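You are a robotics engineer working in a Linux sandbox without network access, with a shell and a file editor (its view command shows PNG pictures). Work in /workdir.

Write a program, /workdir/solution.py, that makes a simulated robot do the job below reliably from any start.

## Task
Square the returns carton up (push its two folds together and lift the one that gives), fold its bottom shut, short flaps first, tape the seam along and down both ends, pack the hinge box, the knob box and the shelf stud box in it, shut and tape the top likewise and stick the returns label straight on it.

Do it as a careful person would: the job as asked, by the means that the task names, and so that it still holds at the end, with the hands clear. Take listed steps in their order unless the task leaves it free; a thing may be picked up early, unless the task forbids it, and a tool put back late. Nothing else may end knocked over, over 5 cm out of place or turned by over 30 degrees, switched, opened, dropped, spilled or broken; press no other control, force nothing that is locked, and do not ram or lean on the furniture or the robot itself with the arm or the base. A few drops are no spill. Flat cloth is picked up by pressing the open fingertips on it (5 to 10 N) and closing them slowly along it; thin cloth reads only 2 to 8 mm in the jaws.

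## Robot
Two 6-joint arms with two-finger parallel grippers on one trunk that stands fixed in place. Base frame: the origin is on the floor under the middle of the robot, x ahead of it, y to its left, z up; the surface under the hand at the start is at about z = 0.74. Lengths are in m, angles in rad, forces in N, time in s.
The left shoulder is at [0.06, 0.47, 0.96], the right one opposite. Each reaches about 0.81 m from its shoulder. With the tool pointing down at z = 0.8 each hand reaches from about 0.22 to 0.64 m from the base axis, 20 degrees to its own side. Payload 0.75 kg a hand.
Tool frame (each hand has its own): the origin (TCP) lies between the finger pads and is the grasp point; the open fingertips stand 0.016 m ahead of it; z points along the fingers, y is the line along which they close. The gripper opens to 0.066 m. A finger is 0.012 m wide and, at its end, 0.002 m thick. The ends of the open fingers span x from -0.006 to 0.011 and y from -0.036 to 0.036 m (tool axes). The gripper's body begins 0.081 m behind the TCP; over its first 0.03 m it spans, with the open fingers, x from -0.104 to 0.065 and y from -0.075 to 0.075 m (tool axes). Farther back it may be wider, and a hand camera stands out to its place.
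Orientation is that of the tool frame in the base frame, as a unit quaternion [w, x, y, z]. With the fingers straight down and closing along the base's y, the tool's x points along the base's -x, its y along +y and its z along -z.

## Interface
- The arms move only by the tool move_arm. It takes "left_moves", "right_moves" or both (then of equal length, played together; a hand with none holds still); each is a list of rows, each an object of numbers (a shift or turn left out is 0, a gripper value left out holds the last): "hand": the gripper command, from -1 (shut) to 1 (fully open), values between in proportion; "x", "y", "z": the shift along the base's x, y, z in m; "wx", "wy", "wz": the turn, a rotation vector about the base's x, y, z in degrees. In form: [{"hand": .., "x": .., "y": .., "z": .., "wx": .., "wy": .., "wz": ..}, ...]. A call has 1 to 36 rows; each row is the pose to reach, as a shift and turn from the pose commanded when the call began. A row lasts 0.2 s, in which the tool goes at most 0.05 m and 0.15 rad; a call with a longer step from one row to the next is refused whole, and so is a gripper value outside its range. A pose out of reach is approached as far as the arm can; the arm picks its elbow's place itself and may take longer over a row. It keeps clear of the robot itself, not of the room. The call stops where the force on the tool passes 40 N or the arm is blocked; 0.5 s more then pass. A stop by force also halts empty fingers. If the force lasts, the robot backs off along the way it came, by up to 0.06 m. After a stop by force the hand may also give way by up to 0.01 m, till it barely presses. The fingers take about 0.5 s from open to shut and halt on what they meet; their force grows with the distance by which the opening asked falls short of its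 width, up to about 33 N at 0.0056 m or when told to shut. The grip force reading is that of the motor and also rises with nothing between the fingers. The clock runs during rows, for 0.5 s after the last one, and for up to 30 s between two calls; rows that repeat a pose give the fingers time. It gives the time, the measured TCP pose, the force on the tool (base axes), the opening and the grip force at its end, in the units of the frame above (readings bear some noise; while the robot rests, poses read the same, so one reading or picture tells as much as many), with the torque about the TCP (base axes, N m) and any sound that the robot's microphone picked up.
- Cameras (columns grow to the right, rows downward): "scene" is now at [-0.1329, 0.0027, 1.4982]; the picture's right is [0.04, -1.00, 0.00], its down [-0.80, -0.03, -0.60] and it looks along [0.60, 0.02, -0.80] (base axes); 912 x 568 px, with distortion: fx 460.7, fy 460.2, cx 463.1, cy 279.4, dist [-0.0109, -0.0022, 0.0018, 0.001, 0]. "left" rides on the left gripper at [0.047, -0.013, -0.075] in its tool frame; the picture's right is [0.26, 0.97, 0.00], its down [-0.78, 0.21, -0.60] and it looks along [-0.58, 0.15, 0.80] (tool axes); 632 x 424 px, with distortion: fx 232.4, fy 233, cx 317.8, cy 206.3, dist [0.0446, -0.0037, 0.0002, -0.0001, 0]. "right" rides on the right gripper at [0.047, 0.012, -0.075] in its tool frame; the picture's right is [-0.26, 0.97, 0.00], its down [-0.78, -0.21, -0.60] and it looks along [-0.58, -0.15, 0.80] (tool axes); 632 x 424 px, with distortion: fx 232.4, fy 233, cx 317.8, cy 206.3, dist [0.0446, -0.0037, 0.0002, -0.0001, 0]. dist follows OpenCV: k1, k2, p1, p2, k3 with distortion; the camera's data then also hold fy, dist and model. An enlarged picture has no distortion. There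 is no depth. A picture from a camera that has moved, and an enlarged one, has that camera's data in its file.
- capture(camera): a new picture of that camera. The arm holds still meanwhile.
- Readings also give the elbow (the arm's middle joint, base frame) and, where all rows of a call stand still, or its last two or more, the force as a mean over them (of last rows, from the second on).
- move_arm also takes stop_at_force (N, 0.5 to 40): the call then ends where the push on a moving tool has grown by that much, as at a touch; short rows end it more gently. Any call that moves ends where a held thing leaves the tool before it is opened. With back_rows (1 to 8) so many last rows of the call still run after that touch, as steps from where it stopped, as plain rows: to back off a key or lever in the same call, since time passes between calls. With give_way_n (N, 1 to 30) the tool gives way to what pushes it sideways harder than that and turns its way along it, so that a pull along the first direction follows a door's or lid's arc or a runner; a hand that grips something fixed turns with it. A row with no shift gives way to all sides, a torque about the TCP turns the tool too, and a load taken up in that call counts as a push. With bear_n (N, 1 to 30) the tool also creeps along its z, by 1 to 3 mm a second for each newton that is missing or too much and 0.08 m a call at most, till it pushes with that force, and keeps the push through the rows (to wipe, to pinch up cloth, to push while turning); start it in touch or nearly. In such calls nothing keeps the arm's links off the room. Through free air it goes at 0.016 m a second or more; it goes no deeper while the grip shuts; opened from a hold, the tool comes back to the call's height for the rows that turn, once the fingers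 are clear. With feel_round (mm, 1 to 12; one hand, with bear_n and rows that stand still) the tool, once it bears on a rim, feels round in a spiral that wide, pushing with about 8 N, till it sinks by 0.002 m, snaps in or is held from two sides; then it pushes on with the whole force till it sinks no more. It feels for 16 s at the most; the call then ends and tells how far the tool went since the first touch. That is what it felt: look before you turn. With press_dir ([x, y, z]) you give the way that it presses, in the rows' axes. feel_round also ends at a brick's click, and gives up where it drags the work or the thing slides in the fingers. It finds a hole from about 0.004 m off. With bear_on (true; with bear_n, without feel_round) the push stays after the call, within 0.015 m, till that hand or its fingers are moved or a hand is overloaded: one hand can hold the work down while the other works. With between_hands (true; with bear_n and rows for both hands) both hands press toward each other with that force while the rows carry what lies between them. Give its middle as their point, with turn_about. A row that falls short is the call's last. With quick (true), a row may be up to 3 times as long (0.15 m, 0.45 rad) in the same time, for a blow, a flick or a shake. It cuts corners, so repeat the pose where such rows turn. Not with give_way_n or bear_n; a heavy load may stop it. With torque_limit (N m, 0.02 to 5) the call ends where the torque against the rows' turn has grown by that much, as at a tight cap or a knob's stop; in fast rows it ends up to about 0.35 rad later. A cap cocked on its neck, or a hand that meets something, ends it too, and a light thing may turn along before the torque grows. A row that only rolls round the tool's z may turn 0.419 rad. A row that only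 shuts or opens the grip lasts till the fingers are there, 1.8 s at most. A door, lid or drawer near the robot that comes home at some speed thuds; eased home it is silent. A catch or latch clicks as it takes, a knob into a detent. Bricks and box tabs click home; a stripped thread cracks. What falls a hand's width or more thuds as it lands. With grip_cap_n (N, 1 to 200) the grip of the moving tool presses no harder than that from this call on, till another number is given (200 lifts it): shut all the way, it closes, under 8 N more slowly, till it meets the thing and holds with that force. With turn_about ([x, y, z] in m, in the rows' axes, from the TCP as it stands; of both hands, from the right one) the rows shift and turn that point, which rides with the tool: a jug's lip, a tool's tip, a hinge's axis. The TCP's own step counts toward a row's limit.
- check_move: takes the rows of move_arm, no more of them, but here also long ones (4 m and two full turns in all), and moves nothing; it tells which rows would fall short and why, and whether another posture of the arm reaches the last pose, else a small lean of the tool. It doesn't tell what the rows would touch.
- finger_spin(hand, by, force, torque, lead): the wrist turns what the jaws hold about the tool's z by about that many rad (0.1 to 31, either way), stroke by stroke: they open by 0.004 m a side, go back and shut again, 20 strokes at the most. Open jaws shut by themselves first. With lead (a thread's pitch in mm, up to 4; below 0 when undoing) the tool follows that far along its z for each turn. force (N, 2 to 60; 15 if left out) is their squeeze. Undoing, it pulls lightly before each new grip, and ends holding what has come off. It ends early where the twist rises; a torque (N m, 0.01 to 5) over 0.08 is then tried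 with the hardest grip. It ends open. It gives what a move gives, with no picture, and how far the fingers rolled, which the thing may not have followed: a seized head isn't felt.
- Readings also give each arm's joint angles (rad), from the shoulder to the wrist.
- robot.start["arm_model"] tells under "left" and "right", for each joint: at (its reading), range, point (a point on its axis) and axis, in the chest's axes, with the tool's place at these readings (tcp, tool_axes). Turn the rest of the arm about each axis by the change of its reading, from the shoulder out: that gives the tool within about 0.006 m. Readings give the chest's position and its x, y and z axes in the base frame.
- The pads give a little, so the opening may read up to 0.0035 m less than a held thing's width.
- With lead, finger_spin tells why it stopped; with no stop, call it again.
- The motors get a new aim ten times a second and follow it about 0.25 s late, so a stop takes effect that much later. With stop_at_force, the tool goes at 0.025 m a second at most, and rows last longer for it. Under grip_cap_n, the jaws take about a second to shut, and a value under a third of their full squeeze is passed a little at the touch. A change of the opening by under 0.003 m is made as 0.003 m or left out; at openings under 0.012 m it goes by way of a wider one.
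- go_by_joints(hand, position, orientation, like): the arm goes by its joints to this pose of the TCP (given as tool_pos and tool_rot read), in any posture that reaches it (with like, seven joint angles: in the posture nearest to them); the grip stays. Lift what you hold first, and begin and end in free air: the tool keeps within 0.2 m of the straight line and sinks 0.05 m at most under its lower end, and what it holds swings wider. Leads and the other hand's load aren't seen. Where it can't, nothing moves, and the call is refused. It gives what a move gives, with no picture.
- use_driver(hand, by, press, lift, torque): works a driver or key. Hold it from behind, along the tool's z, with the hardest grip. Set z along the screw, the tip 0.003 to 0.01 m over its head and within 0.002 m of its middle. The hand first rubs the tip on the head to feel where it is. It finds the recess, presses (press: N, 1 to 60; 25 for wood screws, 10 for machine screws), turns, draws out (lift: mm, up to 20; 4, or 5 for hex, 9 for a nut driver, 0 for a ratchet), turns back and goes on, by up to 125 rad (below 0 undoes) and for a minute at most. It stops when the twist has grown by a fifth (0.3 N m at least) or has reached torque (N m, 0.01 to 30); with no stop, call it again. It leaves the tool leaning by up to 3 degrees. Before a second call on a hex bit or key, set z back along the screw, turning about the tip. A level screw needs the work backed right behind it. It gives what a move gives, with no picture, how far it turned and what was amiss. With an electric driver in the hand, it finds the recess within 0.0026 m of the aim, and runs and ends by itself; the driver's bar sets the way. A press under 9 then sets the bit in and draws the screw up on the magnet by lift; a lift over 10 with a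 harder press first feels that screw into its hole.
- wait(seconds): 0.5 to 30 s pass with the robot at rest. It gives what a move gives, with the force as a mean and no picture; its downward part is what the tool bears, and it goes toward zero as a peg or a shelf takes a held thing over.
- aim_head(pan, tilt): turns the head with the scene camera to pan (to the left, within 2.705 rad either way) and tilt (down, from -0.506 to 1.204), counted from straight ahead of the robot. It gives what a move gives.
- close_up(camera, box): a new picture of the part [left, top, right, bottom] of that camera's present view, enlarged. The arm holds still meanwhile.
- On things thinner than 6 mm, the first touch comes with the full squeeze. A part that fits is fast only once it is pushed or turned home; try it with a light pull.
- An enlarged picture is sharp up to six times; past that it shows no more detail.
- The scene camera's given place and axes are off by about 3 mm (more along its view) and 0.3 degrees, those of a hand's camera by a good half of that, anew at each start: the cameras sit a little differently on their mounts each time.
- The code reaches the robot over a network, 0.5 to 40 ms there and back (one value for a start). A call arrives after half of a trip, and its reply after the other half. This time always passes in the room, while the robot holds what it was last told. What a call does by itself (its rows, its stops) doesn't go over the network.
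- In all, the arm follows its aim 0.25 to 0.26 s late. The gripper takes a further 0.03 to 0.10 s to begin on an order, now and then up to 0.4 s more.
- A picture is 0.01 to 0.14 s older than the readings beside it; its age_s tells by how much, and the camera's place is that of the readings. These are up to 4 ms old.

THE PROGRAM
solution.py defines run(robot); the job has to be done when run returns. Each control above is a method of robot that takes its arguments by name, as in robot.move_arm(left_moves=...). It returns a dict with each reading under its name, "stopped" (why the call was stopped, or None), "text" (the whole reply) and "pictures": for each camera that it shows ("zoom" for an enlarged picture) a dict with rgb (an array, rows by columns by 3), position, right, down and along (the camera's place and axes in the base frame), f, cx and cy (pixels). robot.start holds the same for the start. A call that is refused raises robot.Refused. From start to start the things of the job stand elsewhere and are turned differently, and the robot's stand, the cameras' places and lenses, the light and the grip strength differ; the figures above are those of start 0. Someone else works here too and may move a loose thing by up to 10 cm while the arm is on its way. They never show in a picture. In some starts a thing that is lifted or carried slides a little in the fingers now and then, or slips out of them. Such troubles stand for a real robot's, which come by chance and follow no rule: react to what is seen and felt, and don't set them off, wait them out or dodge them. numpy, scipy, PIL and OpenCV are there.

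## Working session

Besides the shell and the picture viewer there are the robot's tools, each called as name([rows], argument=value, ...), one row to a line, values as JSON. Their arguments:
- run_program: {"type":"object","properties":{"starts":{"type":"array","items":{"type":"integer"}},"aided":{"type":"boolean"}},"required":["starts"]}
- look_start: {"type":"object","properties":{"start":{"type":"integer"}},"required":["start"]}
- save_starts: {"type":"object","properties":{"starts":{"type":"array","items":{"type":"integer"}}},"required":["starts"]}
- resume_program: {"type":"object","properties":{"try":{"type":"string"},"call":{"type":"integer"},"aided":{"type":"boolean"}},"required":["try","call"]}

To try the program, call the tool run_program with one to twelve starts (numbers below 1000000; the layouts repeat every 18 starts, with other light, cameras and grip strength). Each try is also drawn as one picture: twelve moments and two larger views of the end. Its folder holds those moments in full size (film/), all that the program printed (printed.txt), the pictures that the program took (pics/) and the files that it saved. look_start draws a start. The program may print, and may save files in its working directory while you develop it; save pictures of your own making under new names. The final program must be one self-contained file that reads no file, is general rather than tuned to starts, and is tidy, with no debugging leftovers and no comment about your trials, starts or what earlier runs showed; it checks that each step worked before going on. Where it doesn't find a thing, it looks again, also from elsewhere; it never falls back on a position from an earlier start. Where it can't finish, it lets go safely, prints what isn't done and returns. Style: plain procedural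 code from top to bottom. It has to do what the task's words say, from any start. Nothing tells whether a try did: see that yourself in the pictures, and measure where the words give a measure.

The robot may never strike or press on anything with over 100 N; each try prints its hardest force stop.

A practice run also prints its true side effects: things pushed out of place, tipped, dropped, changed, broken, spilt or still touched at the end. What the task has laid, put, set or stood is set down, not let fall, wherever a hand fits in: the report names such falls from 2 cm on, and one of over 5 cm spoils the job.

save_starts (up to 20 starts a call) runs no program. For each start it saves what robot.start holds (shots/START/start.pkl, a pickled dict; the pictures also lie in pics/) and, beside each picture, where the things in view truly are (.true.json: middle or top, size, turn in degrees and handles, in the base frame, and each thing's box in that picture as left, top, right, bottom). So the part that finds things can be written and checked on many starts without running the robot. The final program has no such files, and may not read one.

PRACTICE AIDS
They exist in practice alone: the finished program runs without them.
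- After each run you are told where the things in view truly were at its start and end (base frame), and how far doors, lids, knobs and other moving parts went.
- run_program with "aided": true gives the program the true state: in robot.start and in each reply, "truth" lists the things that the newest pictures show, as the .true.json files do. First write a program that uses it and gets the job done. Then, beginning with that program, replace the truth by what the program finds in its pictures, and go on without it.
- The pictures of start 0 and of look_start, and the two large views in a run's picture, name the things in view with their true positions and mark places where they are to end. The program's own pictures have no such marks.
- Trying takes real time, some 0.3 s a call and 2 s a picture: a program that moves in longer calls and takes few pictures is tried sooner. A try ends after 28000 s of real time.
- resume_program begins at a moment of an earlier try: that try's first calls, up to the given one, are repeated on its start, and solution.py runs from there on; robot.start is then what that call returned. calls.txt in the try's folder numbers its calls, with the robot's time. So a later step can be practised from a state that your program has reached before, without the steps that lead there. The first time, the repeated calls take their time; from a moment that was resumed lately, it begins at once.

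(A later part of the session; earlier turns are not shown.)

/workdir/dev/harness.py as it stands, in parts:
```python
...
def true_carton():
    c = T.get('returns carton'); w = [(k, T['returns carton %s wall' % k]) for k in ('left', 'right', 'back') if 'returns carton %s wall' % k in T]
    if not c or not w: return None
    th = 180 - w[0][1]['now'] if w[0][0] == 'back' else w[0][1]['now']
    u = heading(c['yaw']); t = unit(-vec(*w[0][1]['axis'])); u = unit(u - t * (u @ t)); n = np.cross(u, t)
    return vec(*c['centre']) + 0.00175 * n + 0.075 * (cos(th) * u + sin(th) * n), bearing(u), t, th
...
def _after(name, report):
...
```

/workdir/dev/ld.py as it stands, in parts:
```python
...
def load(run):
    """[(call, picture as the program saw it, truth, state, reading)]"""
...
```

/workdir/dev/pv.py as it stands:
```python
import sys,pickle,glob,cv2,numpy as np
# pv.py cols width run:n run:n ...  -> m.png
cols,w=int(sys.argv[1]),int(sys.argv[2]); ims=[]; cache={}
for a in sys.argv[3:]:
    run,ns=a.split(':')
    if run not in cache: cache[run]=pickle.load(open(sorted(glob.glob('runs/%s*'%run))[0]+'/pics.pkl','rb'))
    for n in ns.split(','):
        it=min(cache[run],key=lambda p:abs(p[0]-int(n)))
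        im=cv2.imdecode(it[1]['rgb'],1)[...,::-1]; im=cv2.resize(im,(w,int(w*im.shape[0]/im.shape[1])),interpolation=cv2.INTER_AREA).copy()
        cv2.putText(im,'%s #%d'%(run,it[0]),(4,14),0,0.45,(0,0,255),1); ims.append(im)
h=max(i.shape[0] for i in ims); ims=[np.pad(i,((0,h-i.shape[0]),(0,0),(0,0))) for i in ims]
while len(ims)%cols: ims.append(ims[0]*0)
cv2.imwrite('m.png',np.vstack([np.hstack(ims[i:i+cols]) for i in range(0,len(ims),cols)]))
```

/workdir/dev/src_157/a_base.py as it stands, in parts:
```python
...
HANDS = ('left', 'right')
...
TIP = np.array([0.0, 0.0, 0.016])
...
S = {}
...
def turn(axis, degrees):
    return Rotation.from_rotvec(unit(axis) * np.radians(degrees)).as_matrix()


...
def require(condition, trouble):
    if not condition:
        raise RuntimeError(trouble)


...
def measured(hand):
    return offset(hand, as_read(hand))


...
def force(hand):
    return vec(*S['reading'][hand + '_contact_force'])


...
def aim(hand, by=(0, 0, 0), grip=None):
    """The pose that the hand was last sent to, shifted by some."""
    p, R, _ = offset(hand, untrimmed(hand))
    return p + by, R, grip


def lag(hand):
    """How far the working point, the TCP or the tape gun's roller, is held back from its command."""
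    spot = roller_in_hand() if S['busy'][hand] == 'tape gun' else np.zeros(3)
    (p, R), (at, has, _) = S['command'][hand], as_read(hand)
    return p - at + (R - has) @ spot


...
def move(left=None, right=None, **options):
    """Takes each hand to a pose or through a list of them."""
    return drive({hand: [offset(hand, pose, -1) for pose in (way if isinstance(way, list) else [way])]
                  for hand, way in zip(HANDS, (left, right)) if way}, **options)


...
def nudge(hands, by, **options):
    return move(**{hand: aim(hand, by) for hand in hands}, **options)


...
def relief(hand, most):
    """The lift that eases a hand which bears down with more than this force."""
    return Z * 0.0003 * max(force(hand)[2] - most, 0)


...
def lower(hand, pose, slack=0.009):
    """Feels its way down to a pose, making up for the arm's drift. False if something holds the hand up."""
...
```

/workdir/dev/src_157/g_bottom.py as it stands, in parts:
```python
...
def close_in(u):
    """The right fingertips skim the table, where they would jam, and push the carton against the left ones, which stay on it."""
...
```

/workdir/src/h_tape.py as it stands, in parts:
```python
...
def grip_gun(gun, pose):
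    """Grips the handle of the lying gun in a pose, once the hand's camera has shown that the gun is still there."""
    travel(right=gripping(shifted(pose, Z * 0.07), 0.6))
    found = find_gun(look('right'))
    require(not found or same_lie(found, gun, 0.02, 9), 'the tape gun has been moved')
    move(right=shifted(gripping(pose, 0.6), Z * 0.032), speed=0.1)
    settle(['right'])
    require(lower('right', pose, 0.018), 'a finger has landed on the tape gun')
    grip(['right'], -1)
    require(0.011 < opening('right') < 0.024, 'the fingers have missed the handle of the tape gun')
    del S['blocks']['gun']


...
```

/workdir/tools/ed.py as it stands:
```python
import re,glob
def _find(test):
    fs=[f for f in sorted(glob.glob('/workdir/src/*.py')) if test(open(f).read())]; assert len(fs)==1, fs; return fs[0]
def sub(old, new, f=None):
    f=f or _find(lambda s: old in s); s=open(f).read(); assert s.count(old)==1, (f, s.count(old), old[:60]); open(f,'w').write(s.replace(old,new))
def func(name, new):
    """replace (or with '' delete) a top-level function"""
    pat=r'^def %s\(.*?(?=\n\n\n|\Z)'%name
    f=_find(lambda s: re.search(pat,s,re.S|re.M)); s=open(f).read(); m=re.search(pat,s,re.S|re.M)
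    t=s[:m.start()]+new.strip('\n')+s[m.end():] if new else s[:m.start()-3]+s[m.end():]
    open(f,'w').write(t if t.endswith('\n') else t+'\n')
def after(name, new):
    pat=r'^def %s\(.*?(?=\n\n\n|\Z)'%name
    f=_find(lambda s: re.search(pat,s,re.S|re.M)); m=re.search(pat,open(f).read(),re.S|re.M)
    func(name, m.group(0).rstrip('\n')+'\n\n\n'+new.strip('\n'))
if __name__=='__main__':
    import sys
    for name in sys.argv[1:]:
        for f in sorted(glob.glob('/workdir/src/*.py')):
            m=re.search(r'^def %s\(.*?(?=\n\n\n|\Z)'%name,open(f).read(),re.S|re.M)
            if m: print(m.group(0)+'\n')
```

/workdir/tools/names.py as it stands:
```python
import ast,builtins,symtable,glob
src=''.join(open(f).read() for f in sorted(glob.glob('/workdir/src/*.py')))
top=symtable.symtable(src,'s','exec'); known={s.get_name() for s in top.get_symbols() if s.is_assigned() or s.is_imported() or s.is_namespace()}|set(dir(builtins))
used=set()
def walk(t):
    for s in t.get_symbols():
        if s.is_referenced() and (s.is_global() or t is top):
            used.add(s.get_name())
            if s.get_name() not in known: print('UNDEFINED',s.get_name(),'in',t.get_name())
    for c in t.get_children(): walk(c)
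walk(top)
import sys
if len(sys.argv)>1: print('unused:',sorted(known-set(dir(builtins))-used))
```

```bash
cd /workdir && awk '/MARK .* get_bearings/{p=1} p' runs/157_start69/log.txt | grep -v -E 'box' | cut -c1-140; grep calibration runs/157_start69/log.txt; python3 tools/ed.py push_folds close_in at_folds to_square drag_flat
```

```text
MARK 56 get_bearings t=55 real=73  
   carton #116 [ 0.482 -0.128] -93.0 [] m0.96   
   choose to_square [ 0.46 -0.1 ] -90 24
   carton #120 [ 0.482 -0.119] -93.9 [] m0.94 err [-0.  7.] -0.4  th2.0 
MARK 140 drag_flat t=146 real=171 O[ 0.46  -0.096  0.746] y-91.7 t[ 1. -0. -0.] th2.0 
   carton #141 [ 0.459 -0.094] -91.7 [] m0.95 err [-1.  2.] 0.1  th2.0 
   carton #144 [ 0.459 -0.099] -91.3 [] m0.96 err [-1. -3.] 0.4  th2.0 
   carton #184 [ 0.469 -0.102] -88.4 [-6.] m0.98 err [ 8. -3.] 2.8  th2.0 
Trying again, because the carton has stayed flat
   carton #191 [ 0.461 -0.101] -90.9 [] m0.96   
   choose to_square [ 0.46 -0.1 ] -90 24
   carton #195 [ 0.461 -0.1  ] -90.8 [] m0.96 err [-1. -1.] 0.4  th2.0 
   carton #233 [ 0.467 -0.11 ] -88.9 [-7.] m0.98 err [ 7. -4.] 2.3  th2.0 
Trying again, because the carton has stayed flat
   carton #240 [ 0.459 -0.108] -91.0 [] m0.96   
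   choose to_square [ 0.46 -0.1 ] -90 24
   carton #244 [ 0.459 -0.107] -90.5 [] m0.96 err [-1. -1.] 0.7  th2.0 
   carton #281 [ 0.467 -0.106] -88.3 [-7.] m0.98 err [ 8. -4.] 1.7  th2.0 
   calibration eye [-0.  0.  7.] [ 0.1  0.  -0.1] [ 0.9  0.2  0.3 -2.   1.   0.2] [-1.1 -0.1  0.1  3.2  0.2 -1.3]
def push_folds():
    """Pushes the two folds together and lifts the right one, until the carton opens into a tube."""
    place_flat()
    F, yaw = S['carton']
    u = heading(yaw)
    approach(*[raised(hand, pose, 0.085) for hand, pose in zip(HANDS, at_folds(F, yaw, 0.014))])
    move_both([at_folds(F + Z * 0.028, yaw, 0.014)], speed=0.1)
    settle(HANDS)
    require(press(HANDS, 0.005, hardest=11) and measured('left')[0][2] < TABLE + 0.026, 'the fingertips have not met the table')
    close_in(u)
    move(right=aim('right', Z * 0.085 - u * 0.016), speed=0.06)
    span = fold_span()
    for _ in range(24):
        if fold_span() < span - 0.01 or not move(aim('left', relief('left', 12)), aim('right', Z * 0.001 - u * 0.004), speed=0.012):
            break
    require(fold_span() < span - 0.006, 'the folds do not give')
    move(aim('left', (0.008 - lag('left') @ u) * u), aim('right', (-0.012 - lag('right') @ u) * u), speed=0.05)
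    (left, R, _), (right, _, _) = measured('left'), measured('right')
    F = at_height(left + R @ TIP + u * 0.185, TABLE)
    F += heading(yaw + 90) * ((right - left) @ heading(yaw + 90))
    retrim('left', aim('left')[0] - at_folds(F, yaw, 0)[0][0])
    S['trim']['right'] = -u * 0.008, S['trim']['right'][1]
    require(move_both([at_folds(F, yaw, 0, skew) for skew in (42, 55, 70, 80, 88)], speed=0.05), 'the walls do not rise')
    if distance(hand_points([measured('left')]), obstacles('carton')).min() < 0.025:
        F, by = F + u * 0.025, u * 0.025
        move([aim('left', Z * 0.01), aim('left', Z * 0.012 + by)], [aim('right'), aim('right', by)], speed=0.04)
    call('wait', seconds=20)
    move([aim('left', Z * up - u * back) for up, back in ((0.03, 0.008), (0.07, 0.012), (0.1, 0.03))],
         [at_folds(F, yaw, gap, skew)[1] for gap, skew in ((0.005, 70), (0.005, 55), (0.04, 45))], speed=0.08)
    S['carton'] = F, yaw
    require(see_lying(0) > 28, 'the carton has stayed flat')

def close_in(u):
    """The right fingertips skim the table, where they would jam, and push the carton against the left ones, which stay on it."""
    floor = measured('right')[0][2] + 0.00005 * force('right')[2]
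    for _ in range(36):
        height = measured('right')[0][2] - floor
        if height < 0.0005 or force('right')[2] > 12:
            step = Z * 0.002
        elif lag('right') @ u > -0.013 and force('right') @ u < 14:
            step = Z * 0.6 * (0.002 - height) + relief('right', 8) - u * 0.004
        else:
            return
        move(aim('left', relief('left', 9)), aim('right', step), speed=0.03)
    raise RuntimeError('the fingertips have not met the folds')

def at_folds(F, yaw, gap, skew=0):
    """Open fingertips against the two folds of the lying carton, whose walls stand at skew."""
    u, share = heading(yaw), max(skew - 25, 0) / 65
    return (tip_at(F - u * (0.185 + gap), leaning(u, 45 + 5 * share), 1),
            tip_at(F + u * (0.035 + gap + 0.15 * cos(skew)) + Z * 0.15 * sin(skew), leaning(-u, 30 + 25 * share), 1))

def to_square(yaw):
    left, right = zip(at_folds(LYING - heading(yaw) * 0.006, yaw, 0.026), at_folds(LYING, yaw, 0, 40))
    pinch = on_flap(upper_hinge(LYING, yaw, 48), yaw, 45, 0.6)
    return (left, right + (at_folds(LYING, yaw, 0, 88)[1], pinch, shifted(pinch, -0.03 * pinch[1][:, 2])),
            footprint(yaw, 0.18, 0.117), 0.06)

def drag_flat(goal, goal_yaw):
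    """Slides the flat carton with a fingertip of each hand; if one cannot reach it, with the other's on its middle."""
    F, yaw = S['carton']

    def best_way(hand, spots):
        options = [[dragging(hand, F + (goal - F) * k * FLAT + turn(Z, yaw + (goal_yaw - yaw) * k) @ (*spot, 0.008), lean, swerve)
                    for k in np.linspace(0, 1, 9)] for lean in (20, 35, 50) for swerve in (0, 35, -35) for spot in spots]
        room, best = easiest(hand, options, obstacles('carton'))
        return room, hand, options[best]

    plans = [best_way(hand, [(-along * SIDE[hand], across) for across in (0, -0.085, 0.085) for along in (0.11, 0.15, 0.07)])
             for hand in HANDS]
    if min(plans)[0] < 0.003:
        plans = [max(best_way(hand, [(0, 0)]) for hand in HANDS)]
    ways = {hand: way for _, hand, way in plans}
    approach(**{hand: shifted(way[0], Z * 0.025) for hand, way in ways.items()})
    require(press(list(ways), 0.011), 'the fingertips have not met the flat carton')
    ends = {hand: measured(hand)[0] + way[-1][0] - way[0][0] for hand, way in ways.items()}
    for i in range(1, 9):
        move(**{hand: shifted(way[i], aim(hand)[0] - way[i - 1][0] + relief(hand, 16)) for hand, way in ways.items()}, speed=0.06)
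    for _ in range(3):
        move(**{hand: aim(hand, np.clip(ends[hand] - measured(hand)[0], -0.015, 0.015) * FLAT + relief(hand, 16))
                for hand in ways}, speed=0.06)
    move(**{hand: aim(hand, Z * 0.05 - lag(hand) * FLAT) for hand in ways})
    S['carton'] = at_height(goal, TABLE), goal_yaw if len(ways) == 2 else yaw
```

```bash
cd /workdir && for d in runs/15[067]_* runs/147_*; do echo -n "${d:5}:$(grep -c 'stayed flat' $d/log.txt) "; done | tr ' ' '\n' | grep -v ':0' | tr '\n' ' '; ./b.sh -r 157_start69 140 '
def rep(r,*a,**k):
    if "F0" not in V: return
    F,yaw=V["F0"]; B=turn(Z,yaw); s=""
    for h in HANDS:
        p,R,_=measured(h); s+=" %s%s g%s F%s"%(h[0],np.round((p+R@TIP-F)@B*1000).astype(int),np.round(lag(h)@B*1000).astype(int),np.round(force(h)@B).astype(int))
    c=true_carton(); s+=" C%s th%.0f"%(np.round((c[0]-F)@B*1000).astype(int),c[3]) if c else ""
    print("#%d"%V["n"]," ".join(s.split()).replace("[ ","["))
_after("move",rep)
_after("approach",lambda r,*a,**k: V.update(F0=S["carton"]))
_after("close_in",lambda r,*a: (print("closed in"),look("left"),look("right"),peek(0.12,measured("left")[0]),peek(0.12,measured("right")[0])))
V["keep"]=1
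push_folds()'
```

```text
150_start62:1 156_start57:1 157_start69:3 147_start27:1 147_start3:1 147_start40:1 147_start9:1 built
```

resume_program(try="157_start69", call=140, aided=true)

```text
start 69: the program ran to its end; ended at 205 s after 48 calls; force stops 0; side effects: none; picture: runs/158_start69/film.png
truly, at the start (base frame, m): returns carton middle [0.487, -0.051, 0.742], turned -94.0 degrees; hinge box middle [0.426, 0.257, 0.759], turned 18.0 degrees; returns carton inside top [0.443, -0.049, 0.818], turned -94.0 degrees; knob box middle [0.371, 0.374, 0.759], turned -42.0 degrees; shelf stud box middle [0.451, 0.124, 0.754], turned 58.0 degrees; returns label middle [0.54, 0.332, 0.815], turned -80.0 degrees; label feeder middle [0.566, 0.337, 0.777], turned -80.0 degrees; returns carton left bottom flap middle [0.405, -0.011, 0.748], turned to 0.0 degrees (shut 90.0, open 0.0); returns carton front bottom flap middle [0.399, -0.046, 0.742], turned to 0.0 degrees (shut 90.0, open 0.0); returns carton back bottom flap middle [0.389, -0.195, 0.751], turned to 0.0 degrees (shut 90.0, open 0.0); returns carton left wall middle [0.489, -0.016, 0.748], turned to 2.0 degrees (shut 90.0, open 0.0); returns carton right bottom flap middle [0.391, -0.231, 0.744], turned to -0.0 degrees (shut 90.0, open 0.0); returns carton back wall middle [0.478, -0.201, 0.751], turned to 178.0 degrees (shut 90.0, open 0.0); returns carton left top flap middle [0.574, -0.022, 0.748], turned to 0.0 degrees (shut 90.0, open 0.0); returns carton front top flap middle [0.576, -0.057, 0.742], turned to 0.0 degrees (shut 90.0, open 0.0); returns carton back top flap middle [0.567, -0.207, 0.751], turned to 0.0 degrees (shut 90.0, open 0.0)
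truly, at the end (base frame, m): returns carton middle [0.464, -0.025, 0.742], turned -91.0 degrees; hinge box middle [0.437, 0.534, 0.759], turned -120.0 degrees; returns carton inside top [0.419, -0.024, 0.818], turned -91.0 degrees; knob box middle [0.371, 0.374, 0.759], turned -42.0 degrees; shelf stud box middle [0.54, 0.495, 0.754], turned -118.0 degrees; returns label middle [0.54, 0.332, 0.815], turned -80.0 degrees; returns carton right wall middle [0.46, -0.21, 0.744], turned to 2.0 degrees (shut 90.0, open 0.0); returns carton left wall middle [0.464, 0.01, 0.748], turned to 2.0 degrees (shut 90.0, open 0.0); returns carton back wall middle [0.461, -0.175, 0.751], turned to 178.0 degrees (shut 90.0, open 0.0); returns carton right top flap middle [0.545, -0.212, 0.744], turned to 0.0 degrees (shut 90.0, open 0.0); returns carton left bottom flap middle [0.38, 0.012, 0.748], turned to 0.0 degrees (shut 90.0, open 0.0); returns carton left top flap middle [0.549, 0.008, 0.748], turned to 0.0 degrees (shut 90.0, open 0.0); returns carton back bottom flap middle [0.372, -0.173, 0.751], turned to 0.0 degrees (shut 90.0, open 0.0); returns carton back top flap middle [0.549, -0.177, 0.751], turned to 0.0 degrees (shut 90.0, open 0.0); returns carton front bottom flap middle [0.375, -0.023, 0.742], turned to 0.0 degrees (shut 90.0, open 0.0); returns carton front top flap middle [0.553, -0.027, 0.742], turned to 0.0 degrees (shut 90.0, open 0.0)
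truly, parts that move: returns carton left bottom flap turns from 90 (shut) to 0 (open) degrees: 0 at the start, 0 to 0 on the way, 0 at the end; returns carton front bottom flap turns from 90 (shut) to 0 (open) degrees: 0 at the start, 0 to 0 on the way, 0 at the end; returns carton back bottom flap turns from 90 (shut) to 0 (open) degrees: 0 at the start, 0 to 0 on the way, 0 at the end; returns carton left wall turns from 90 (shut) to 0 (open) degrees: 2 at the start, 2 to 2 on the way, 2 at the end; returns carton right bottom flap turns from 90 (shut) to 0 (open) degrees: -0 at the start, -0 to -0 on the way, -0 at the end; returns carton back wall turns from 90 (shut) to 0 (open) degrees: 178 at the start, 178 to 178 on the way, 178 at the end; returns carton left top flap turns from 90 (shut) to 0 (open) degrees: 0 at the start, 0 to 0 on the way, 0 at the end; returns carton front top flap turns from 90 (shut) to 0 (open) degrees: 0 at the start, 0 to 0 on the way, 0 at the end
    raise RuntimeError(trouble)
RuntimeError: the carton has stayed flat
```

```bash
cd /workdir && grep -E '^#|closed' runs/158_start69/log.txt | head -40; python3 - <<'P'
exec(open('dev/ld.py').read())
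print([i[0] for i in load('158')])
P
```

```text
#145 l[-202 4 40] g[1 1 0] F[0 0 1] r[198 2 38] g[-2 1 -8] F[0 1 3] C[-2 1 6] th2
#146 l[-204 3 29] g[3 0 0] F[0 -1 1] r[196 -3 27] g[-3 3 -7] F[0 0 1] C[-2 1 6] th2
#147 l[-205 2 24] g[3 1 1] F[-1 -2 2] r[196 -4 23] g[-2 4 -7] F[1 0 1] C[-2 1 6] th2
#148 l[-205 1 20] g[3 1 0] F[0 -1 1] r[196 -5 18] g[-2 5 -7] F[1 -1 2] C[-2 1 6] th2
#149 l[-206 0 15] g[4 2 2] F[0 -2 2] r[196 -5 15] g[-2 4 -7] F[0 -1 2] C[-2 1 6] th2
#150 l[-206 -1 11] g[4 3 1] F[-1 -2 2] r[196 -5 11] g[-3 4 -7] F[-1 0 2] C[-2 1 6] th2
#151 l[-206 -1 6] g[4 3 2] F[-2 -3 2] r[196 -5 6] g[-3 5 -7] F[0 -1 2] C[-2 1 6] th2
#152 l[-206 0 5] g[4 2 0] F[-3 -4 4] r[196 -5 4] g[-3 5 -8] F[4 -3 8] C[-2 1 6] th2
#153 l[-205 1 4] g[3 1 -3] F[-5 -6 7] r[197 -5 4] g[-3 5 -12] F[6 -7 17] C[-2 1 6] th2
#154 l[-205 1 4] g[3 1 -3] F[-5 -6 8] r[197 -5 4] g[-3 5 -10] F[5 -5 16] C[-2 1 6] th2
#155 l[-205 1 4] g[3 1 -3] F[-5 -5 9] r[197 -5 4] g[-3 5 -8] F[5 -4 13] C[-2 1 6] th2
#156 l[-205 1 4] g[3 1 -3] F[-5 -6 10] r[197 -5 4] g[-3 5 -6] F[2 -1 8] C[-2 1 6] th2
#157 l[-205 1 4] g[3 1 -3] F[-6 -6 9] r[197 -5 4] g[-3 5 -4] F[1 0 6] C[-2 1 6] th2
#158 l[-205 1 5] g[3 1 -3] F[-5 -5 9] r[197 -6 4] g[-3 5 -2] F[0 2 1] C[-2 1 6] th2
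#159 l[-205 1 5] g[3 1 -3] F[-6 -6 9] r[197 -6 4] g[-3 6 0] F[0 1 -1] C[-2 1 6] th2
#160 l[-205 1 5] g[3 1 -3] F[-5 -7 10] r[197 -7 4] g[-4 7 1] F[0 2 -2] C[-2 1 6] th2
#161 l[-205 1 5] g[3 1 -3] F[-5 -7 9] r[197 -8 4] g[-3 8 3] F[-1 2 -3] C[-2 1 6] th2
#162 l[-205 1 5] g[3 1 -2] F[-6 -7 9] r[197 -8 7] g[-3 8 2] F[0 2 -3] C[-2 1 6] th2
#163 l[-205 1 5] g[3 1 -2] F[-5 -6 7] r[193 -10 7] g[-4 9 2] F[0 1 -2] C[-2 1 6] th2
#164 l[-205 1 5] g[3 1 -2] F[-4 -5 8] r[189 -11 7] g[-4 10 2] F[-1 0 -2] C[-2 1 6] th2
#165 l[-205 1 5] g[3 1 -2] F[-5 -6 7] r[186 -12 7] g[-4 11 2] F[1 -1 -2] C[-2 1 6] th2
#166 l[-205 1 5] g[3 1 -2] F[-4 -6 7] r[183 -11 8] g[-6 11 1] F[1 -1 0] C[-4 1 6] th2
#167 l[-205 1 5] g[3 1 -2] F[-4 -5 7] r[179 -10 9] g[-5 9 -1] F[2 -1 -1] C[-8 1 6] th2
#168 l[-205 1 5] g[3 1 -2] F[-5 -5 6] r[175 -8 10] g[-5 8 -3] F[1 -2 0] C[-12 1 6] th2
#169 l[-205 1 5] g[3 1 -2] F[-4 -6 6] r[171 -7 10] g[-5 7 -5] F[1 -3 1] C[-15 1 6] th2
#170 l[-205 1 5] g[3 1 -2] F[0 -3 5] r[167 -7 8] g[-6 7 -5] F[2 -4 1] C[-18 1 8] th2
#171 l[-205 1 5] g[3 1 -2] F[-3 -4 6] r[167 -6 8] g[-9 6 -6] F[5 -6 7] C[-18 1 8] th2
#172 l[-206 2 5] g[4 0 -2] F[-4 -3 5] r[166 -5 8] g[-13 5 -6] F[6 -6 7] C[-19 2 8] th2
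#173 l[-206 3 4] g[5 0 -2] F[-4 -3 7] r[166 -5 8] g[-16 5 -7] F[9 -7 8] C[-20 2 8] th2
closed in
#178 l[-206 2 5] g[4 0 -2] F[-2 -3 5] r[139 -9 79] g[-5 9 7] F[0 -1 -3] C[-19 3 8] th2
#179 l[-206 2 5] g[4 0 -2] F[-2 -3 4] r[134 -9 81] g[-5 9 5] F[1 0 -3] C[-19 3 8] th2
#180 l[-206 2 5] g[4 0 -2] F[-1 -2 4] r[131 -8 83] g[-5 8 5] F[0 -2 -2] C[-19 3 8] th2
#181 l[-206 2 5] g[4 0 -2] F[-1 -3 4] r[127 -9 84] g[-5 9 5] F[0 -1 -2] C[-19 3 8] th2
#182 l[-203 3 4] g[5 -1 -2] F[-3 -3 4] r[120 -8 87] g[-5 8 2] F[1 -2 0] C[-16 2 8] th2
#183 l[-196 1 5] g[-2 1 -3] F[0 0 3] r[19 -11 152] g[-5 4 -2] F[1 -3 1] C[-9 3 8] th2
#184 l[-178 -1 11] g[5 3 3] F[-3 -4 1] r[38 -11 146] g[1 4 4] F[-2 4 -2] C[2 4 6] th2
#186 l[-202 0 102] g[-1 2 12] F[2 3 -2] r[180 -11 107] g[1 3 0] F[-2 4 -2] C[2 4 6] th2
[141, 144, 174, 175, 176, 177, 187]
```

```bash
cd /workdir && python3 dev/pv.py 2 700 158:174,175,176,177 2>&1 | tail -3
```

```text
(no output)
```

View /workdir/m.png

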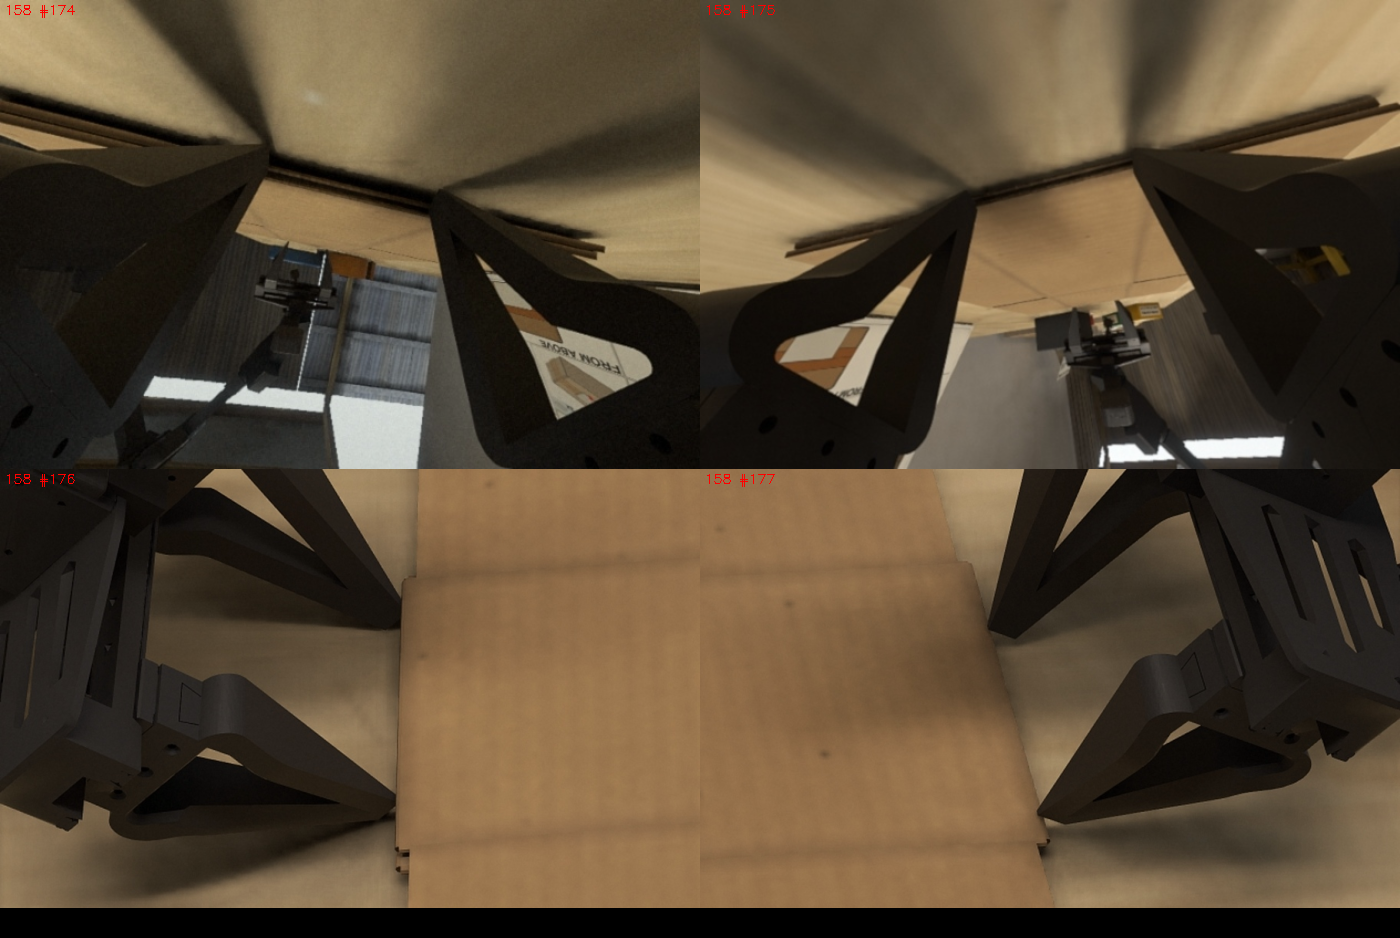

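```bash
cd /workdir && cat >> dev/harness.py <<'P'
def foldrep():
    def rep(r,*a,**k):
        if "F0" not in V: return
        F,yaw=V["F0"]; B=turn(Z,yaw); s=""
        for h in HANDS:
            p,R,_=measured(h); s+=" %s%s g%s F%s"%(h[0],np.round((p+R@TIP-F)@B*1000).astype(int)[::2],np.round(lag(h)@B*1000).astype(int)[::2],np.round(force(h)@B).astype(int)[::2])
        c=true_carton(); s+=" C%s th%.0f"%(np.round((c[0]-F)@B*1000).astype(int)[::2],c[3]) if c else ""
        print("#%d"%V["n"]," ".join(s.split()).replace("[ ","["))
    _after("move",rep); _after("approach",lambda r,*a,**k: V.update(F0=S["carton"])); _after("close_in",lambda r,*a: print("closed in")); V["keep"]=1
P
./b.sh -r 157_start69 140 '
foldrep()
def f(r,u):
    for i in range(9): move(right=aim("right",Z*0.003-u*0.0006),speed=0.06)
    look("right"); raise SystemExit
_c=close_in
def close_in(u): _c(u); f(0,u)
try: push_folds()
except SystemExit: pass'
```

```text
built
```

resume_program(try="157_start69", call=140, aided=true)

```text
start 69: the program ran to its end; ended at 178 s after 44 calls; force stops 0; side effects: rt carton is still touched; rt carton left is still touched; picture: runs/159_start69/film.png
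truly, at the start (base frame, m): returns carton middle [0.487, -0.051, 0.742], turned -94.0 degrees; hinge box middle [0.426, 0.257, 0.759], turned 18.0 degrees; returns carton inside top [0.443, -0.049, 0.818], turned -94.0 degrees; knob box middle [0.371, 0.374, 0.759], turned -42.0 degrees; shelf stud box middle [0.451, 0.124, 0.754], turned 58.0 degrees; returns label middle [0.54, 0.332, 0.815], turned -80.0 degrees; label feeder middle [0.566, 0.337, 0.777], turned -80.0 degrees; returns carton left bottom flap middle [0.405, -0.011, 0.748], turned to 0.0 degrees (shut 90.0, open 0.0); returns carton front bottom flap middle [0.399, -0.046, 0.742], turned to 0.0 degrees (shut 90.0, open 0.0); returns carton back bottom flap middle [0.389, -0.195, 0.751], turned to 0.0 degrees (shut 90.0, open 0.0); returns carton left wall middle [0.489, -0.016, 0.748], turned to 2.0 degrees (shut 90.0, open 0.0); returns carton right bottom flap middle [0.391, -0.231, 0.744], turned to -0.0 degrees (shut 90.0, open 0.0); returns carton back wall middle [0.478, -0.201, 0.751], turned to 178.0 degrees (shut 90.0, open 0.0); returns carton left top flap middle [0.574, -0.022, 0.748], turned to 0.0 degrees (shut 90.0, open 0.0); returns carton front top flap middle [0.576, -0.057, 0.742], turned to 0.0 degrees (shut 90.0, open 0.0); returns carton back top flap middle [0.567, -0.207, 0.751], turned to 0.0 degrees (shut 90.0, open 0.0)
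truly, at the end (base frame, m): hinge box middle [0.437, 0.534, 0.759], turned -120.0 degrees; returns carton inside top [0.416, -0.009, 0.821], turned -91.0 degrees; knob box middle [0.371, 0.374, 0.759], turned -42.0 degrees; shelf stud box middle [0.54, 0.495, 0.754], turned -118.0 degrees; returns label middle [0.54, 0.332, 0.815], turned -80.0 degrees; returns carton right wall middle [0.459, -0.193, 0.743], turned to 2.0 degrees (shut 90.0, open 0.0); returns carton left wall middle [0.461, 0.027, 0.751], turned to 2.0 degrees (shut 90.0, open 0.0); returns carton right bottom flap middle [0.374, -0.192, 0.743], turned to -0.0 degrees (shut 90.0, open 0.0); returns carton back wall middle [0.46, -0.158, 0.75], turned to 178.0 degrees (shut 90.0, open 0.0); returns carton left top flap middle [0.546, 0.026, 0.751], turned to 0.0 degrees (shut 90.0, open 0.0); returns carton right top flap middle [0.544, -0.194, 0.743], turned to 0.0 degrees (shut 90.0, open 0.0); returns carton left bottom flap middle [0.376, 0.028, 0.751], turned to 0.0 degrees (shut 90.0, open 0.0); returns carton back bottom flap middle [0.371, -0.157, 0.75], turned to 0.0 degrees (shut 90.0, open 0.0); returns carton back top flap middle [0.548, -0.159, 0.75], turned to 0.0 degrees (shut 90.0, open 0.0); returns carton front top flap middle [0.55, -0.009, 0.744], turned to 0.0 degrees (shut 90.0, open 0.0); returns carton front bottom flap middle [0.372, -0.007, 0.744], turned to 0.0 degrees (shut 90.0, open 0.0)
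truly, parts that move: returns carton left bottom flap turns from 90 (shut) to 0 (open) degrees: 0 at the start, 0 to 0 on the way, 0 at the end; returns carton front bottom flap turns from 90 (shut) to 0 (open) degrees: 0 at the start, 0 to 0 on the way, 0 at the end; returns carton back bottom flap turns from 90 (shut) to 0 (open) degrees: 0 at the start, 0 to 0 on the way, 0 at the end; returns carton left wall turns from 90 (shut) to 0 (open) degrees: 2 at the start, 2 to 2 on the way, 2 at the end; returns carton right bottom flap turns from 90 (shut) to 0 (open) degrees: -0 at the start, -0 to -0 on the way, -0 at the end; returns carton back wall turns from 90 (shut) to 0 (open) degrees: 178 at the start, 178 to 178 on the way, 178 at the end; returns carton left top flap turns from 90 (shut) to 0 (open) degrees: 0 at the start, 0 to 0 on the way, 0 at the end; returns carton front top flap turns from 90 (shut) to 0 (open) degrees: 0 at the start, 0 to 0 on the way, 0 at the end
```

```bash
cd /workdir && grep -E '^#|closed' runs/159_start69/log.txt | tail -12
```

```text
#172 l[-200 5] g[3 -1] F[-5 8] r[172 8] g[-11 -6] F[5 4] C[-13 8] th2
#173 l[-200 4] g[3 -1] F[-4 8] r[172 7] g[-14 -6] F[9 8] C[-14 8] th2
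closed in
#174 l[-200 5] g[3 -1] F[-5 9] r[172 7] g[-15 -3] F[8 4] C[-14 8] th2
#175 l[-200 5] g[3 -1] F[-4 7] r[172 7] g[-16 0] F[7 3] C[-14 8] th2
#176 l[-201 5] g[3 -1] F[-4 6] r[171 8] g[-16 3] F[5 1] C[-14 8] th2
#177 l[-201 5] g[3 -1] F[-3 6] r[169 9] g[-14 4] F[4 0] C[-14 8] th2
#178 l[-201 5] g[3 -2] F[-3 6] r[165 12] g[-11 5] F[3 -2] C[-14 8] th2
#179 l[-201 5] g[3 -2] F[-2 5] r[161 14] g[-7 6] F[1 -3] C[-14 8] th2
#180 l[-201 5] g[3 -2] F[-2 4] r[159 17] g[-6 5] F[1 -2] C[-14 8] th2
#181 l[-201 5] g[3 -2] F[0 5] r[158 20] g[-6 6] F[0 -4] C[-14 8] th2
#182 l[-201 5] g[3 -2] F[-2 5] r[158 23] g[-6 6] F[1 -3] C[-14 8] th2
```

```bash
cd /workdir && PYTHONPATH=tools python3 - <<'P'
from ed import *
func('close_in','''def close_in(u):
    """The right fingertips push the carton against the left ones, which stay on the table.

    They have to skim the table: on it they would jam, and a little higher they would ride over the fold.
    """
    floor = measured('right')[0][2] + 0.00005 * force('right')[2]
    for _ in range(70):
        height, borne = measured('right')[0][2] - floor, force('right')[2]
        pressed = lag('right') @ u < -0.013 or force('right') @ u > 14
        if borne > 12 or height < 0.0005 and (pressed or borne > 3):
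            step = Z * 0.002
        elif height > 0.002 and (borne > 4 or not pressed):
            step = u * 0.004 if borne > 4 else -Z * 0.002
        elif not pressed:
            step = Z * 0.6 * (0.001 - height) + relief('right', 8) - u * 0.004
        else:
            return
        move(aim('left', relief('left', 9)), aim('right', step), speed=0.03)
    raise RuntimeError('the fingertips have not met the folds')
''')
P
./b.sh -r 157_start69 140 'foldrep(); push_folds()'
```

```text
built
```

resume_program(try="157_start69", call=140, aided=true)

```text
start 69: the program ran to its end; ended at 209 s after 48 calls; force stops 0; side effects: none; picture: runs/160_start69/film.png
truly, at the start (base frame, m): returns carton middle [0.487, -0.051, 0.742], turned -94.0 degrees; hinge box middle [0.426, 0.257, 0.759], turned 18.0 degrees; returns carton inside top [0.443, -0.049, 0.818], turned -94.0 degrees; knob box middle [0.371, 0.374, 0.759], turned -42.0 degrees; shelf stud box middle [0.451, 0.124, 0.754], turned 58.0 degrees; returns label middle [0.54, 0.332, 0.815], turned -80.0 degrees; label feeder middle [0.566, 0.337, 0.777], turned -80.0 degrees; returns carton left bottom flap middle [0.405, -0.011, 0.748], turned to 0.0 degrees (shut 90.0, open 0.0); returns carton front bottom flap middle [0.399, -0.046, 0.742], turned to 0.0 degrees (shut 90.0, open 0.0); returns carton back bottom flap middle [0.389, -0.195, 0.751], turned to 0.0 degrees (shut 90.0, open 0.0); returns carton left wall middle [0.489, -0.016, 0.748], turned to 2.0 degrees (shut 90.0, open 0.0); returns carton right bottom flap middle [0.391, -0.231, 0.744], turned to -0.0 degrees (shut 90.0, open 0.0); returns carton back wall middle [0.478, -0.201, 0.751], turned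 to 178.0 degrees (shut 90.0, open 0.0); returns carton left top flap middle [0.574, -0.022, 0.748], turned to 0.0 degrees (shut 90.0, open 0.0); returns carton front top flap middle [0.576, -0.057, 0.742], turned to 0.0 degrees (shut 90.0, open 0.0); returns carton back top flap middle [0.567, -0.207, 0.751], turned to 0.0 degrees (shut 90.0, open 0.0)
truly, at the end (base frame, m): returns carton middle [0.464, -0.002, 0.742], turned -90.0 degrees; hinge box middle [0.437, 0.534, 0.759], turned -120.0 degrees; returns carton inside top [0.42, -0.002, 0.818], turned -90.0 degrees; knob box middle [0.371, 0.374, 0.759], turned -42.0 degrees; shelf stud box middle [0.54, 0.495, 0.754], turned -118.0 degrees; returns label middle [0.54, 0.332, 0.815], turned -80.0 degrees; returns carton left wall middle [0.464, 0.053, 0.795], turned to 41.7 degrees (shut 90.0, open 0.0); returns carton left bottom flap middle [0.379, 0.053, 0.795], turned to -0.0 degrees (shut 90.0, open 0.0); returns carton left top flap middle [0.549, 0.053, 0.795], turned to 0.0 degrees (shut 90.0, open 0.0); returns carton right wall middle [0.465, -0.17, 0.792], turned to 41.7 degrees (shut 90.0, open 0.0); returns carton right bottom flap middle [0.38, -0.17, 0.792], turned to -0.0 degrees (shut 90.0, open 0.0); returns carton right top flap middle [0.549, -0.17, 0.792], turned to 0.0 degrees (shut 90.0, open 0.0); returns carton back wall middle [0.464, -0.114, 0.845], turned to 138.3 degrees (shut 90.0, open 0.0); returns carton back bottom flap middle [0.376, -0.114, 0.845], turned to 0.0 degrees (shut 90.0, open 0.0); returns carton front bottom flap middle [0.376, -0.002, 0.742], turned to 0.1 degrees (shut 90.0, open 0.0); returns carton front top flap middle [0.553, -0.002, 0.742], turned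 to 0.0 degrees (shut 90.0, open 0.0)
truly, parts that move: returns carton left bottom flap turns from 90 (shut) to 0 (open) degrees: 0 at the start, 0 to 0 on the way, -0 at the end; returns carton front bottom flap turns from 90 (shut) to 0 (open) degrees: 0 at the start, 0 to 0.1 on the way, 0.1 at the end; returns carton back bottom flap turns from 90 (shut) to 0 (open) degrees: 0 at the start, 0 to 0 on the way, 0 at the end; returns carton left wall turns from 90 (shut) to 0 (open) degrees: 2 at the start, 2 to 90.6 on the way, 41.7 at the end; returns carton right bottom flap turns from 90 (shut) to 0 (open) degrees: -0 at the start, -0 to -0 on the way, -0 at the end; returns carton back wall turns from 90 (shut) to 0 (open) degrees: 178 at the start, 89.4 to 178 on the way, 138.3 at the end; returns carton left top flap turns from 90 (shut) to 0 (open) degrees: 0 at the start, 0 to 0 on the way, 0 at the end; returns carton front top flap turns from 90 (shut) to 0 (open) degrees: 0 at the start, 0 to 0 on the way, 0 at the end
```

```bash
cd /workdir && grep -E '^#|closed' runs/160_start69/log.txt | tail -n +9 | sed 's/l\[.* r\[/r[/'
```

```text
#153 r[197 4] g[-2 -11] F[5 15] C[0 6] th2
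#154 r[197 4] g[-2 -9] F[4 13] C[0 6] th2
#155 r[197 4] g[-2 -7] F[4 10] C[0 6] th2
#156 r[197 4] g[-2 -5] F[1 7] C[0 6] th2
#157 r[197 4] g[-2 -3] F[0 5] C[0 6] th2
#158 r[198 4] g[-2 -1] F[-1 0] C[0 6] th2
#159 r[197 4] g[-6 -1] F[1 1] C[0 6] th2
#160 r[197 4] g[-10 0] F[2 2] C[0 6] th2
#161 r[187 5] g[-4 0] F[1 -1] C[0 6] th2
#162 r[185 5] g[-6 1] F[1 -1] C[-1 6] th2
#163 r[181 5] g[-6 1] F[1 0] C[-5 6] th2
#164 r[176 6] g[-6 0] F[2 0] C[-10 6] th2
#165 r[173 7] g[-6 0] F[1 0] C[-13 6] th2
#166 r[170 7] g[-7 -2] F[1 0] C[-17 6] th2
#167 r[169 8] g[-6 -4] F[4 1] C[-17 6] th2
#168 r[169 7] g[-6 -5] F[3 2] C[-17 6] th2
#169 r[169 6] g[-6 -7] F[3 4] C[-17 6] th2
#170 r[169 6] g[-10 -7] F[6 6] C[-17 6] th2
#171 r[168 7] g[-13 -8] F[6 6] C[-17 6] th2
closed in
#172 r[160 75] g[-21 9] F[8 -1] C[-19 26] th2
#173 r[160 76] g[-24 8] F[9 -1] C[-19 27] th2
#174 r[157 78] g[-25 8] F[11 -1] C[-22 27] th2
#175 r[156 79] g[-29 7] F[11 0] C[-23 28] th2
#176 r[155 81] g[-31 7] F[13 0] C[-24 28] th2
#177 r[154 82] g[-34 7] F[13 0] C[-25 28] th2
#178 r[153 84] g[-37 6] F[15 2] C[-26 29] th2
#179 r[152 85] g[-40 5] F[16 2] C[-26 29] th2
#180 r[147 88] g[-39 4] F[13 1] C[-29 40] th18
#181 r[132 90] g[-29 2] F[13 4] C[-38 49] th37
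#182 r[131 91] g[-11 2] F[4 0] C[-39 49] th37
#183 r[15 154] g[-9 -5] F[4 3] C[-95 79] th91
#184 r[32 154] g[-1 -4] F[-1 4] C[-79 79] th90
#186 r[172 105] g[-1 1] F[-2 -1] C[-38 54] th42
```

```bash
cd /workdir
grep -h 'gripped' runs/15[067]_*/log.txt | sed 's/  */ /g; s/\[ /[/' | awk '{f=substr($NF,2)+0; if (f>13) print}' | tr '\n' ';' | sed 's/gripped //g'; echo; grep -h 'gripped' runs/15[067]_*/log.txt | wc -l; python3 tools/ed.py rolling_up holding_gun lying_gun hanging gun_parts; grep -n -E '^(GUN_|ROLL)' src/*.py | cut -d: -f3-
```

```text
 o19.6 miss[-1 -1 -3] lag-14 F20; o19.5 miss[-1 -1 -3] lag-15 F19; o19.5 miss[0 -4 -3] lag-15 F18; o19.5 miss[1 -6 -3] lag-12 F16; o19.6 miss[-1 -1 -3] lag-13 F22; o19.5 miss[1 -6 -3] lag-12 F19; o19.2 miss[0 12 -2] lag-16 F27; o19.2 miss[-1 10 -2] lag-8 F21; o19.6 miss[-1 0 -2] lag-8 F21; o19.6 miss[1 5 -2] lag-7 F23; o19.4 miss[0 -5 -3] lag-15 F16; o19.4 miss[-1 -5 -3] lag-16 F17; o19.4 miss[-1 12 -2] lag-10 F23; o19.4 miss[0 7 -2] lag-9 F21;
170
def rolling_up(gun, swerve):
    """From the gun on its side, the right hand rolls it upright on its nose, and lifts it."""
    middle, R = lying_gun(*gun)
    nose, upright = middle + R @ NOSE, gun_axes(swerve, 40)
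    return ([holding_gun(nose + Z * 0.005 * min(share * 10, 1), part_turn(R, upright, share), NOSE)
             for share in np.linspace(0, 0.7, 8)] + [holding_gun(nose + vec(-0.05, 0, 0.08), upright, NOSE)])

def holding_gun(point, R, spot=ROLLER):
    """The right hand's pose that gives the gun the axes R and puts a spot of it on a point."""
    offset, in_hand = gun_in_hand()
    return tip_at(point, R @ in_hand.T, -1, offset + in_hand @ spot)

def lying_gun(x, y, yaw, face):
    """Middle and axes of the gun as it rests on the table."""
    roll, rise, height = GUN_RESTS[face]
    return vec(x, y, TABLE + height), turn(Z, yaw) @ turn(Y, -rise) @ turn(X, roll)

def hanging(gun, goal, side, lean):
    """The right hand lifts the gun by its handle's end, and lowers it at goal so that its nose trails and it lies down."""
    (middle, R), (there, Q) = lying_gun(*gun), lying_gun(*goal)
    down = leaning(Q[:, 0] * side * gun[3] * goal[3], 0)
    return ([(middle + R @ GUN_END + Z * up, leaning(R[:, 0] * side, lean), -1) for up in (-0.005, 0.15, 0.31)]
            + [(there + Q @ (GUN_END + X * on) + Z * up, turn(np.cross(Q[:, 0], Z), tilt) @ down, -1) for on, up, tilt in (
                (0.2, 0.3, 0), (0.2, 0.29, 40), (0.13, 0.262, 40), (0.06, 0.24, 40), (-0.02, 0.19, 35), (-0.02, 0.12, 20), (0, 0, 0))])

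def gun_parts():
    roll = drum(ROLL, 0.054, 0.05)
    return {'roll': roll, 'roller': drum(ROLLER, 0.012, 2 * GUN_HALF), 'tape': np.vstack([roll, drum(ROLLER, 0.012, 0.05)]),
            'hub': drum(ROLL + Z * 0.025, 0.037, 0), 'handle': cuboid(vec(-0.0915, -0.0175, 0), np.eye(3), vec(0.123, 0.018, 0.034))}

ROLLER, ROLL, GUN_GRIP = vec(0.1415, -0.0505, 0), vec(0.036, 0.0085, 0), vec(-0.054, -0.0175, 0)
GUN_END, GUN_HALF, GUN_SAG = vec(-0.13, -0.0175, 0), 0.029, 0.015
GUN_AS_TAKEN = vec(-0.054, 0.0175, -0.013), np.diag([-1.0, 1, -1])
ROLLING_TWIST, WALL_TWIST, WALL_TILT = 0.44, 0.95, 76
GUN_RESTS = {1: (0, 0, GUN_HALF), -1: (180, 0, GUN_HALF), 2: (90, 7, 0.045), -2: (-90, 22, 0.049)}
GUN_YARD = vec(0.47, -0.5, 0)
```

```bash
cd /workdir && PYTHONPATH=tools python3 - <<'P'
from ed import *
sub('''    require(lower('right', pose, 0.018), 'a finger has landed on the tape gun')
''','''    require(lower('right', pose, 0.018), 'a finger has landed on the tape gun')
    if force('right')[2] > 8:
        nudge(['right'], Z * max(-lag('right')[2] - 0.002, 0), speed=0.05)
''')
P
./b.sh
```

```text
built
```

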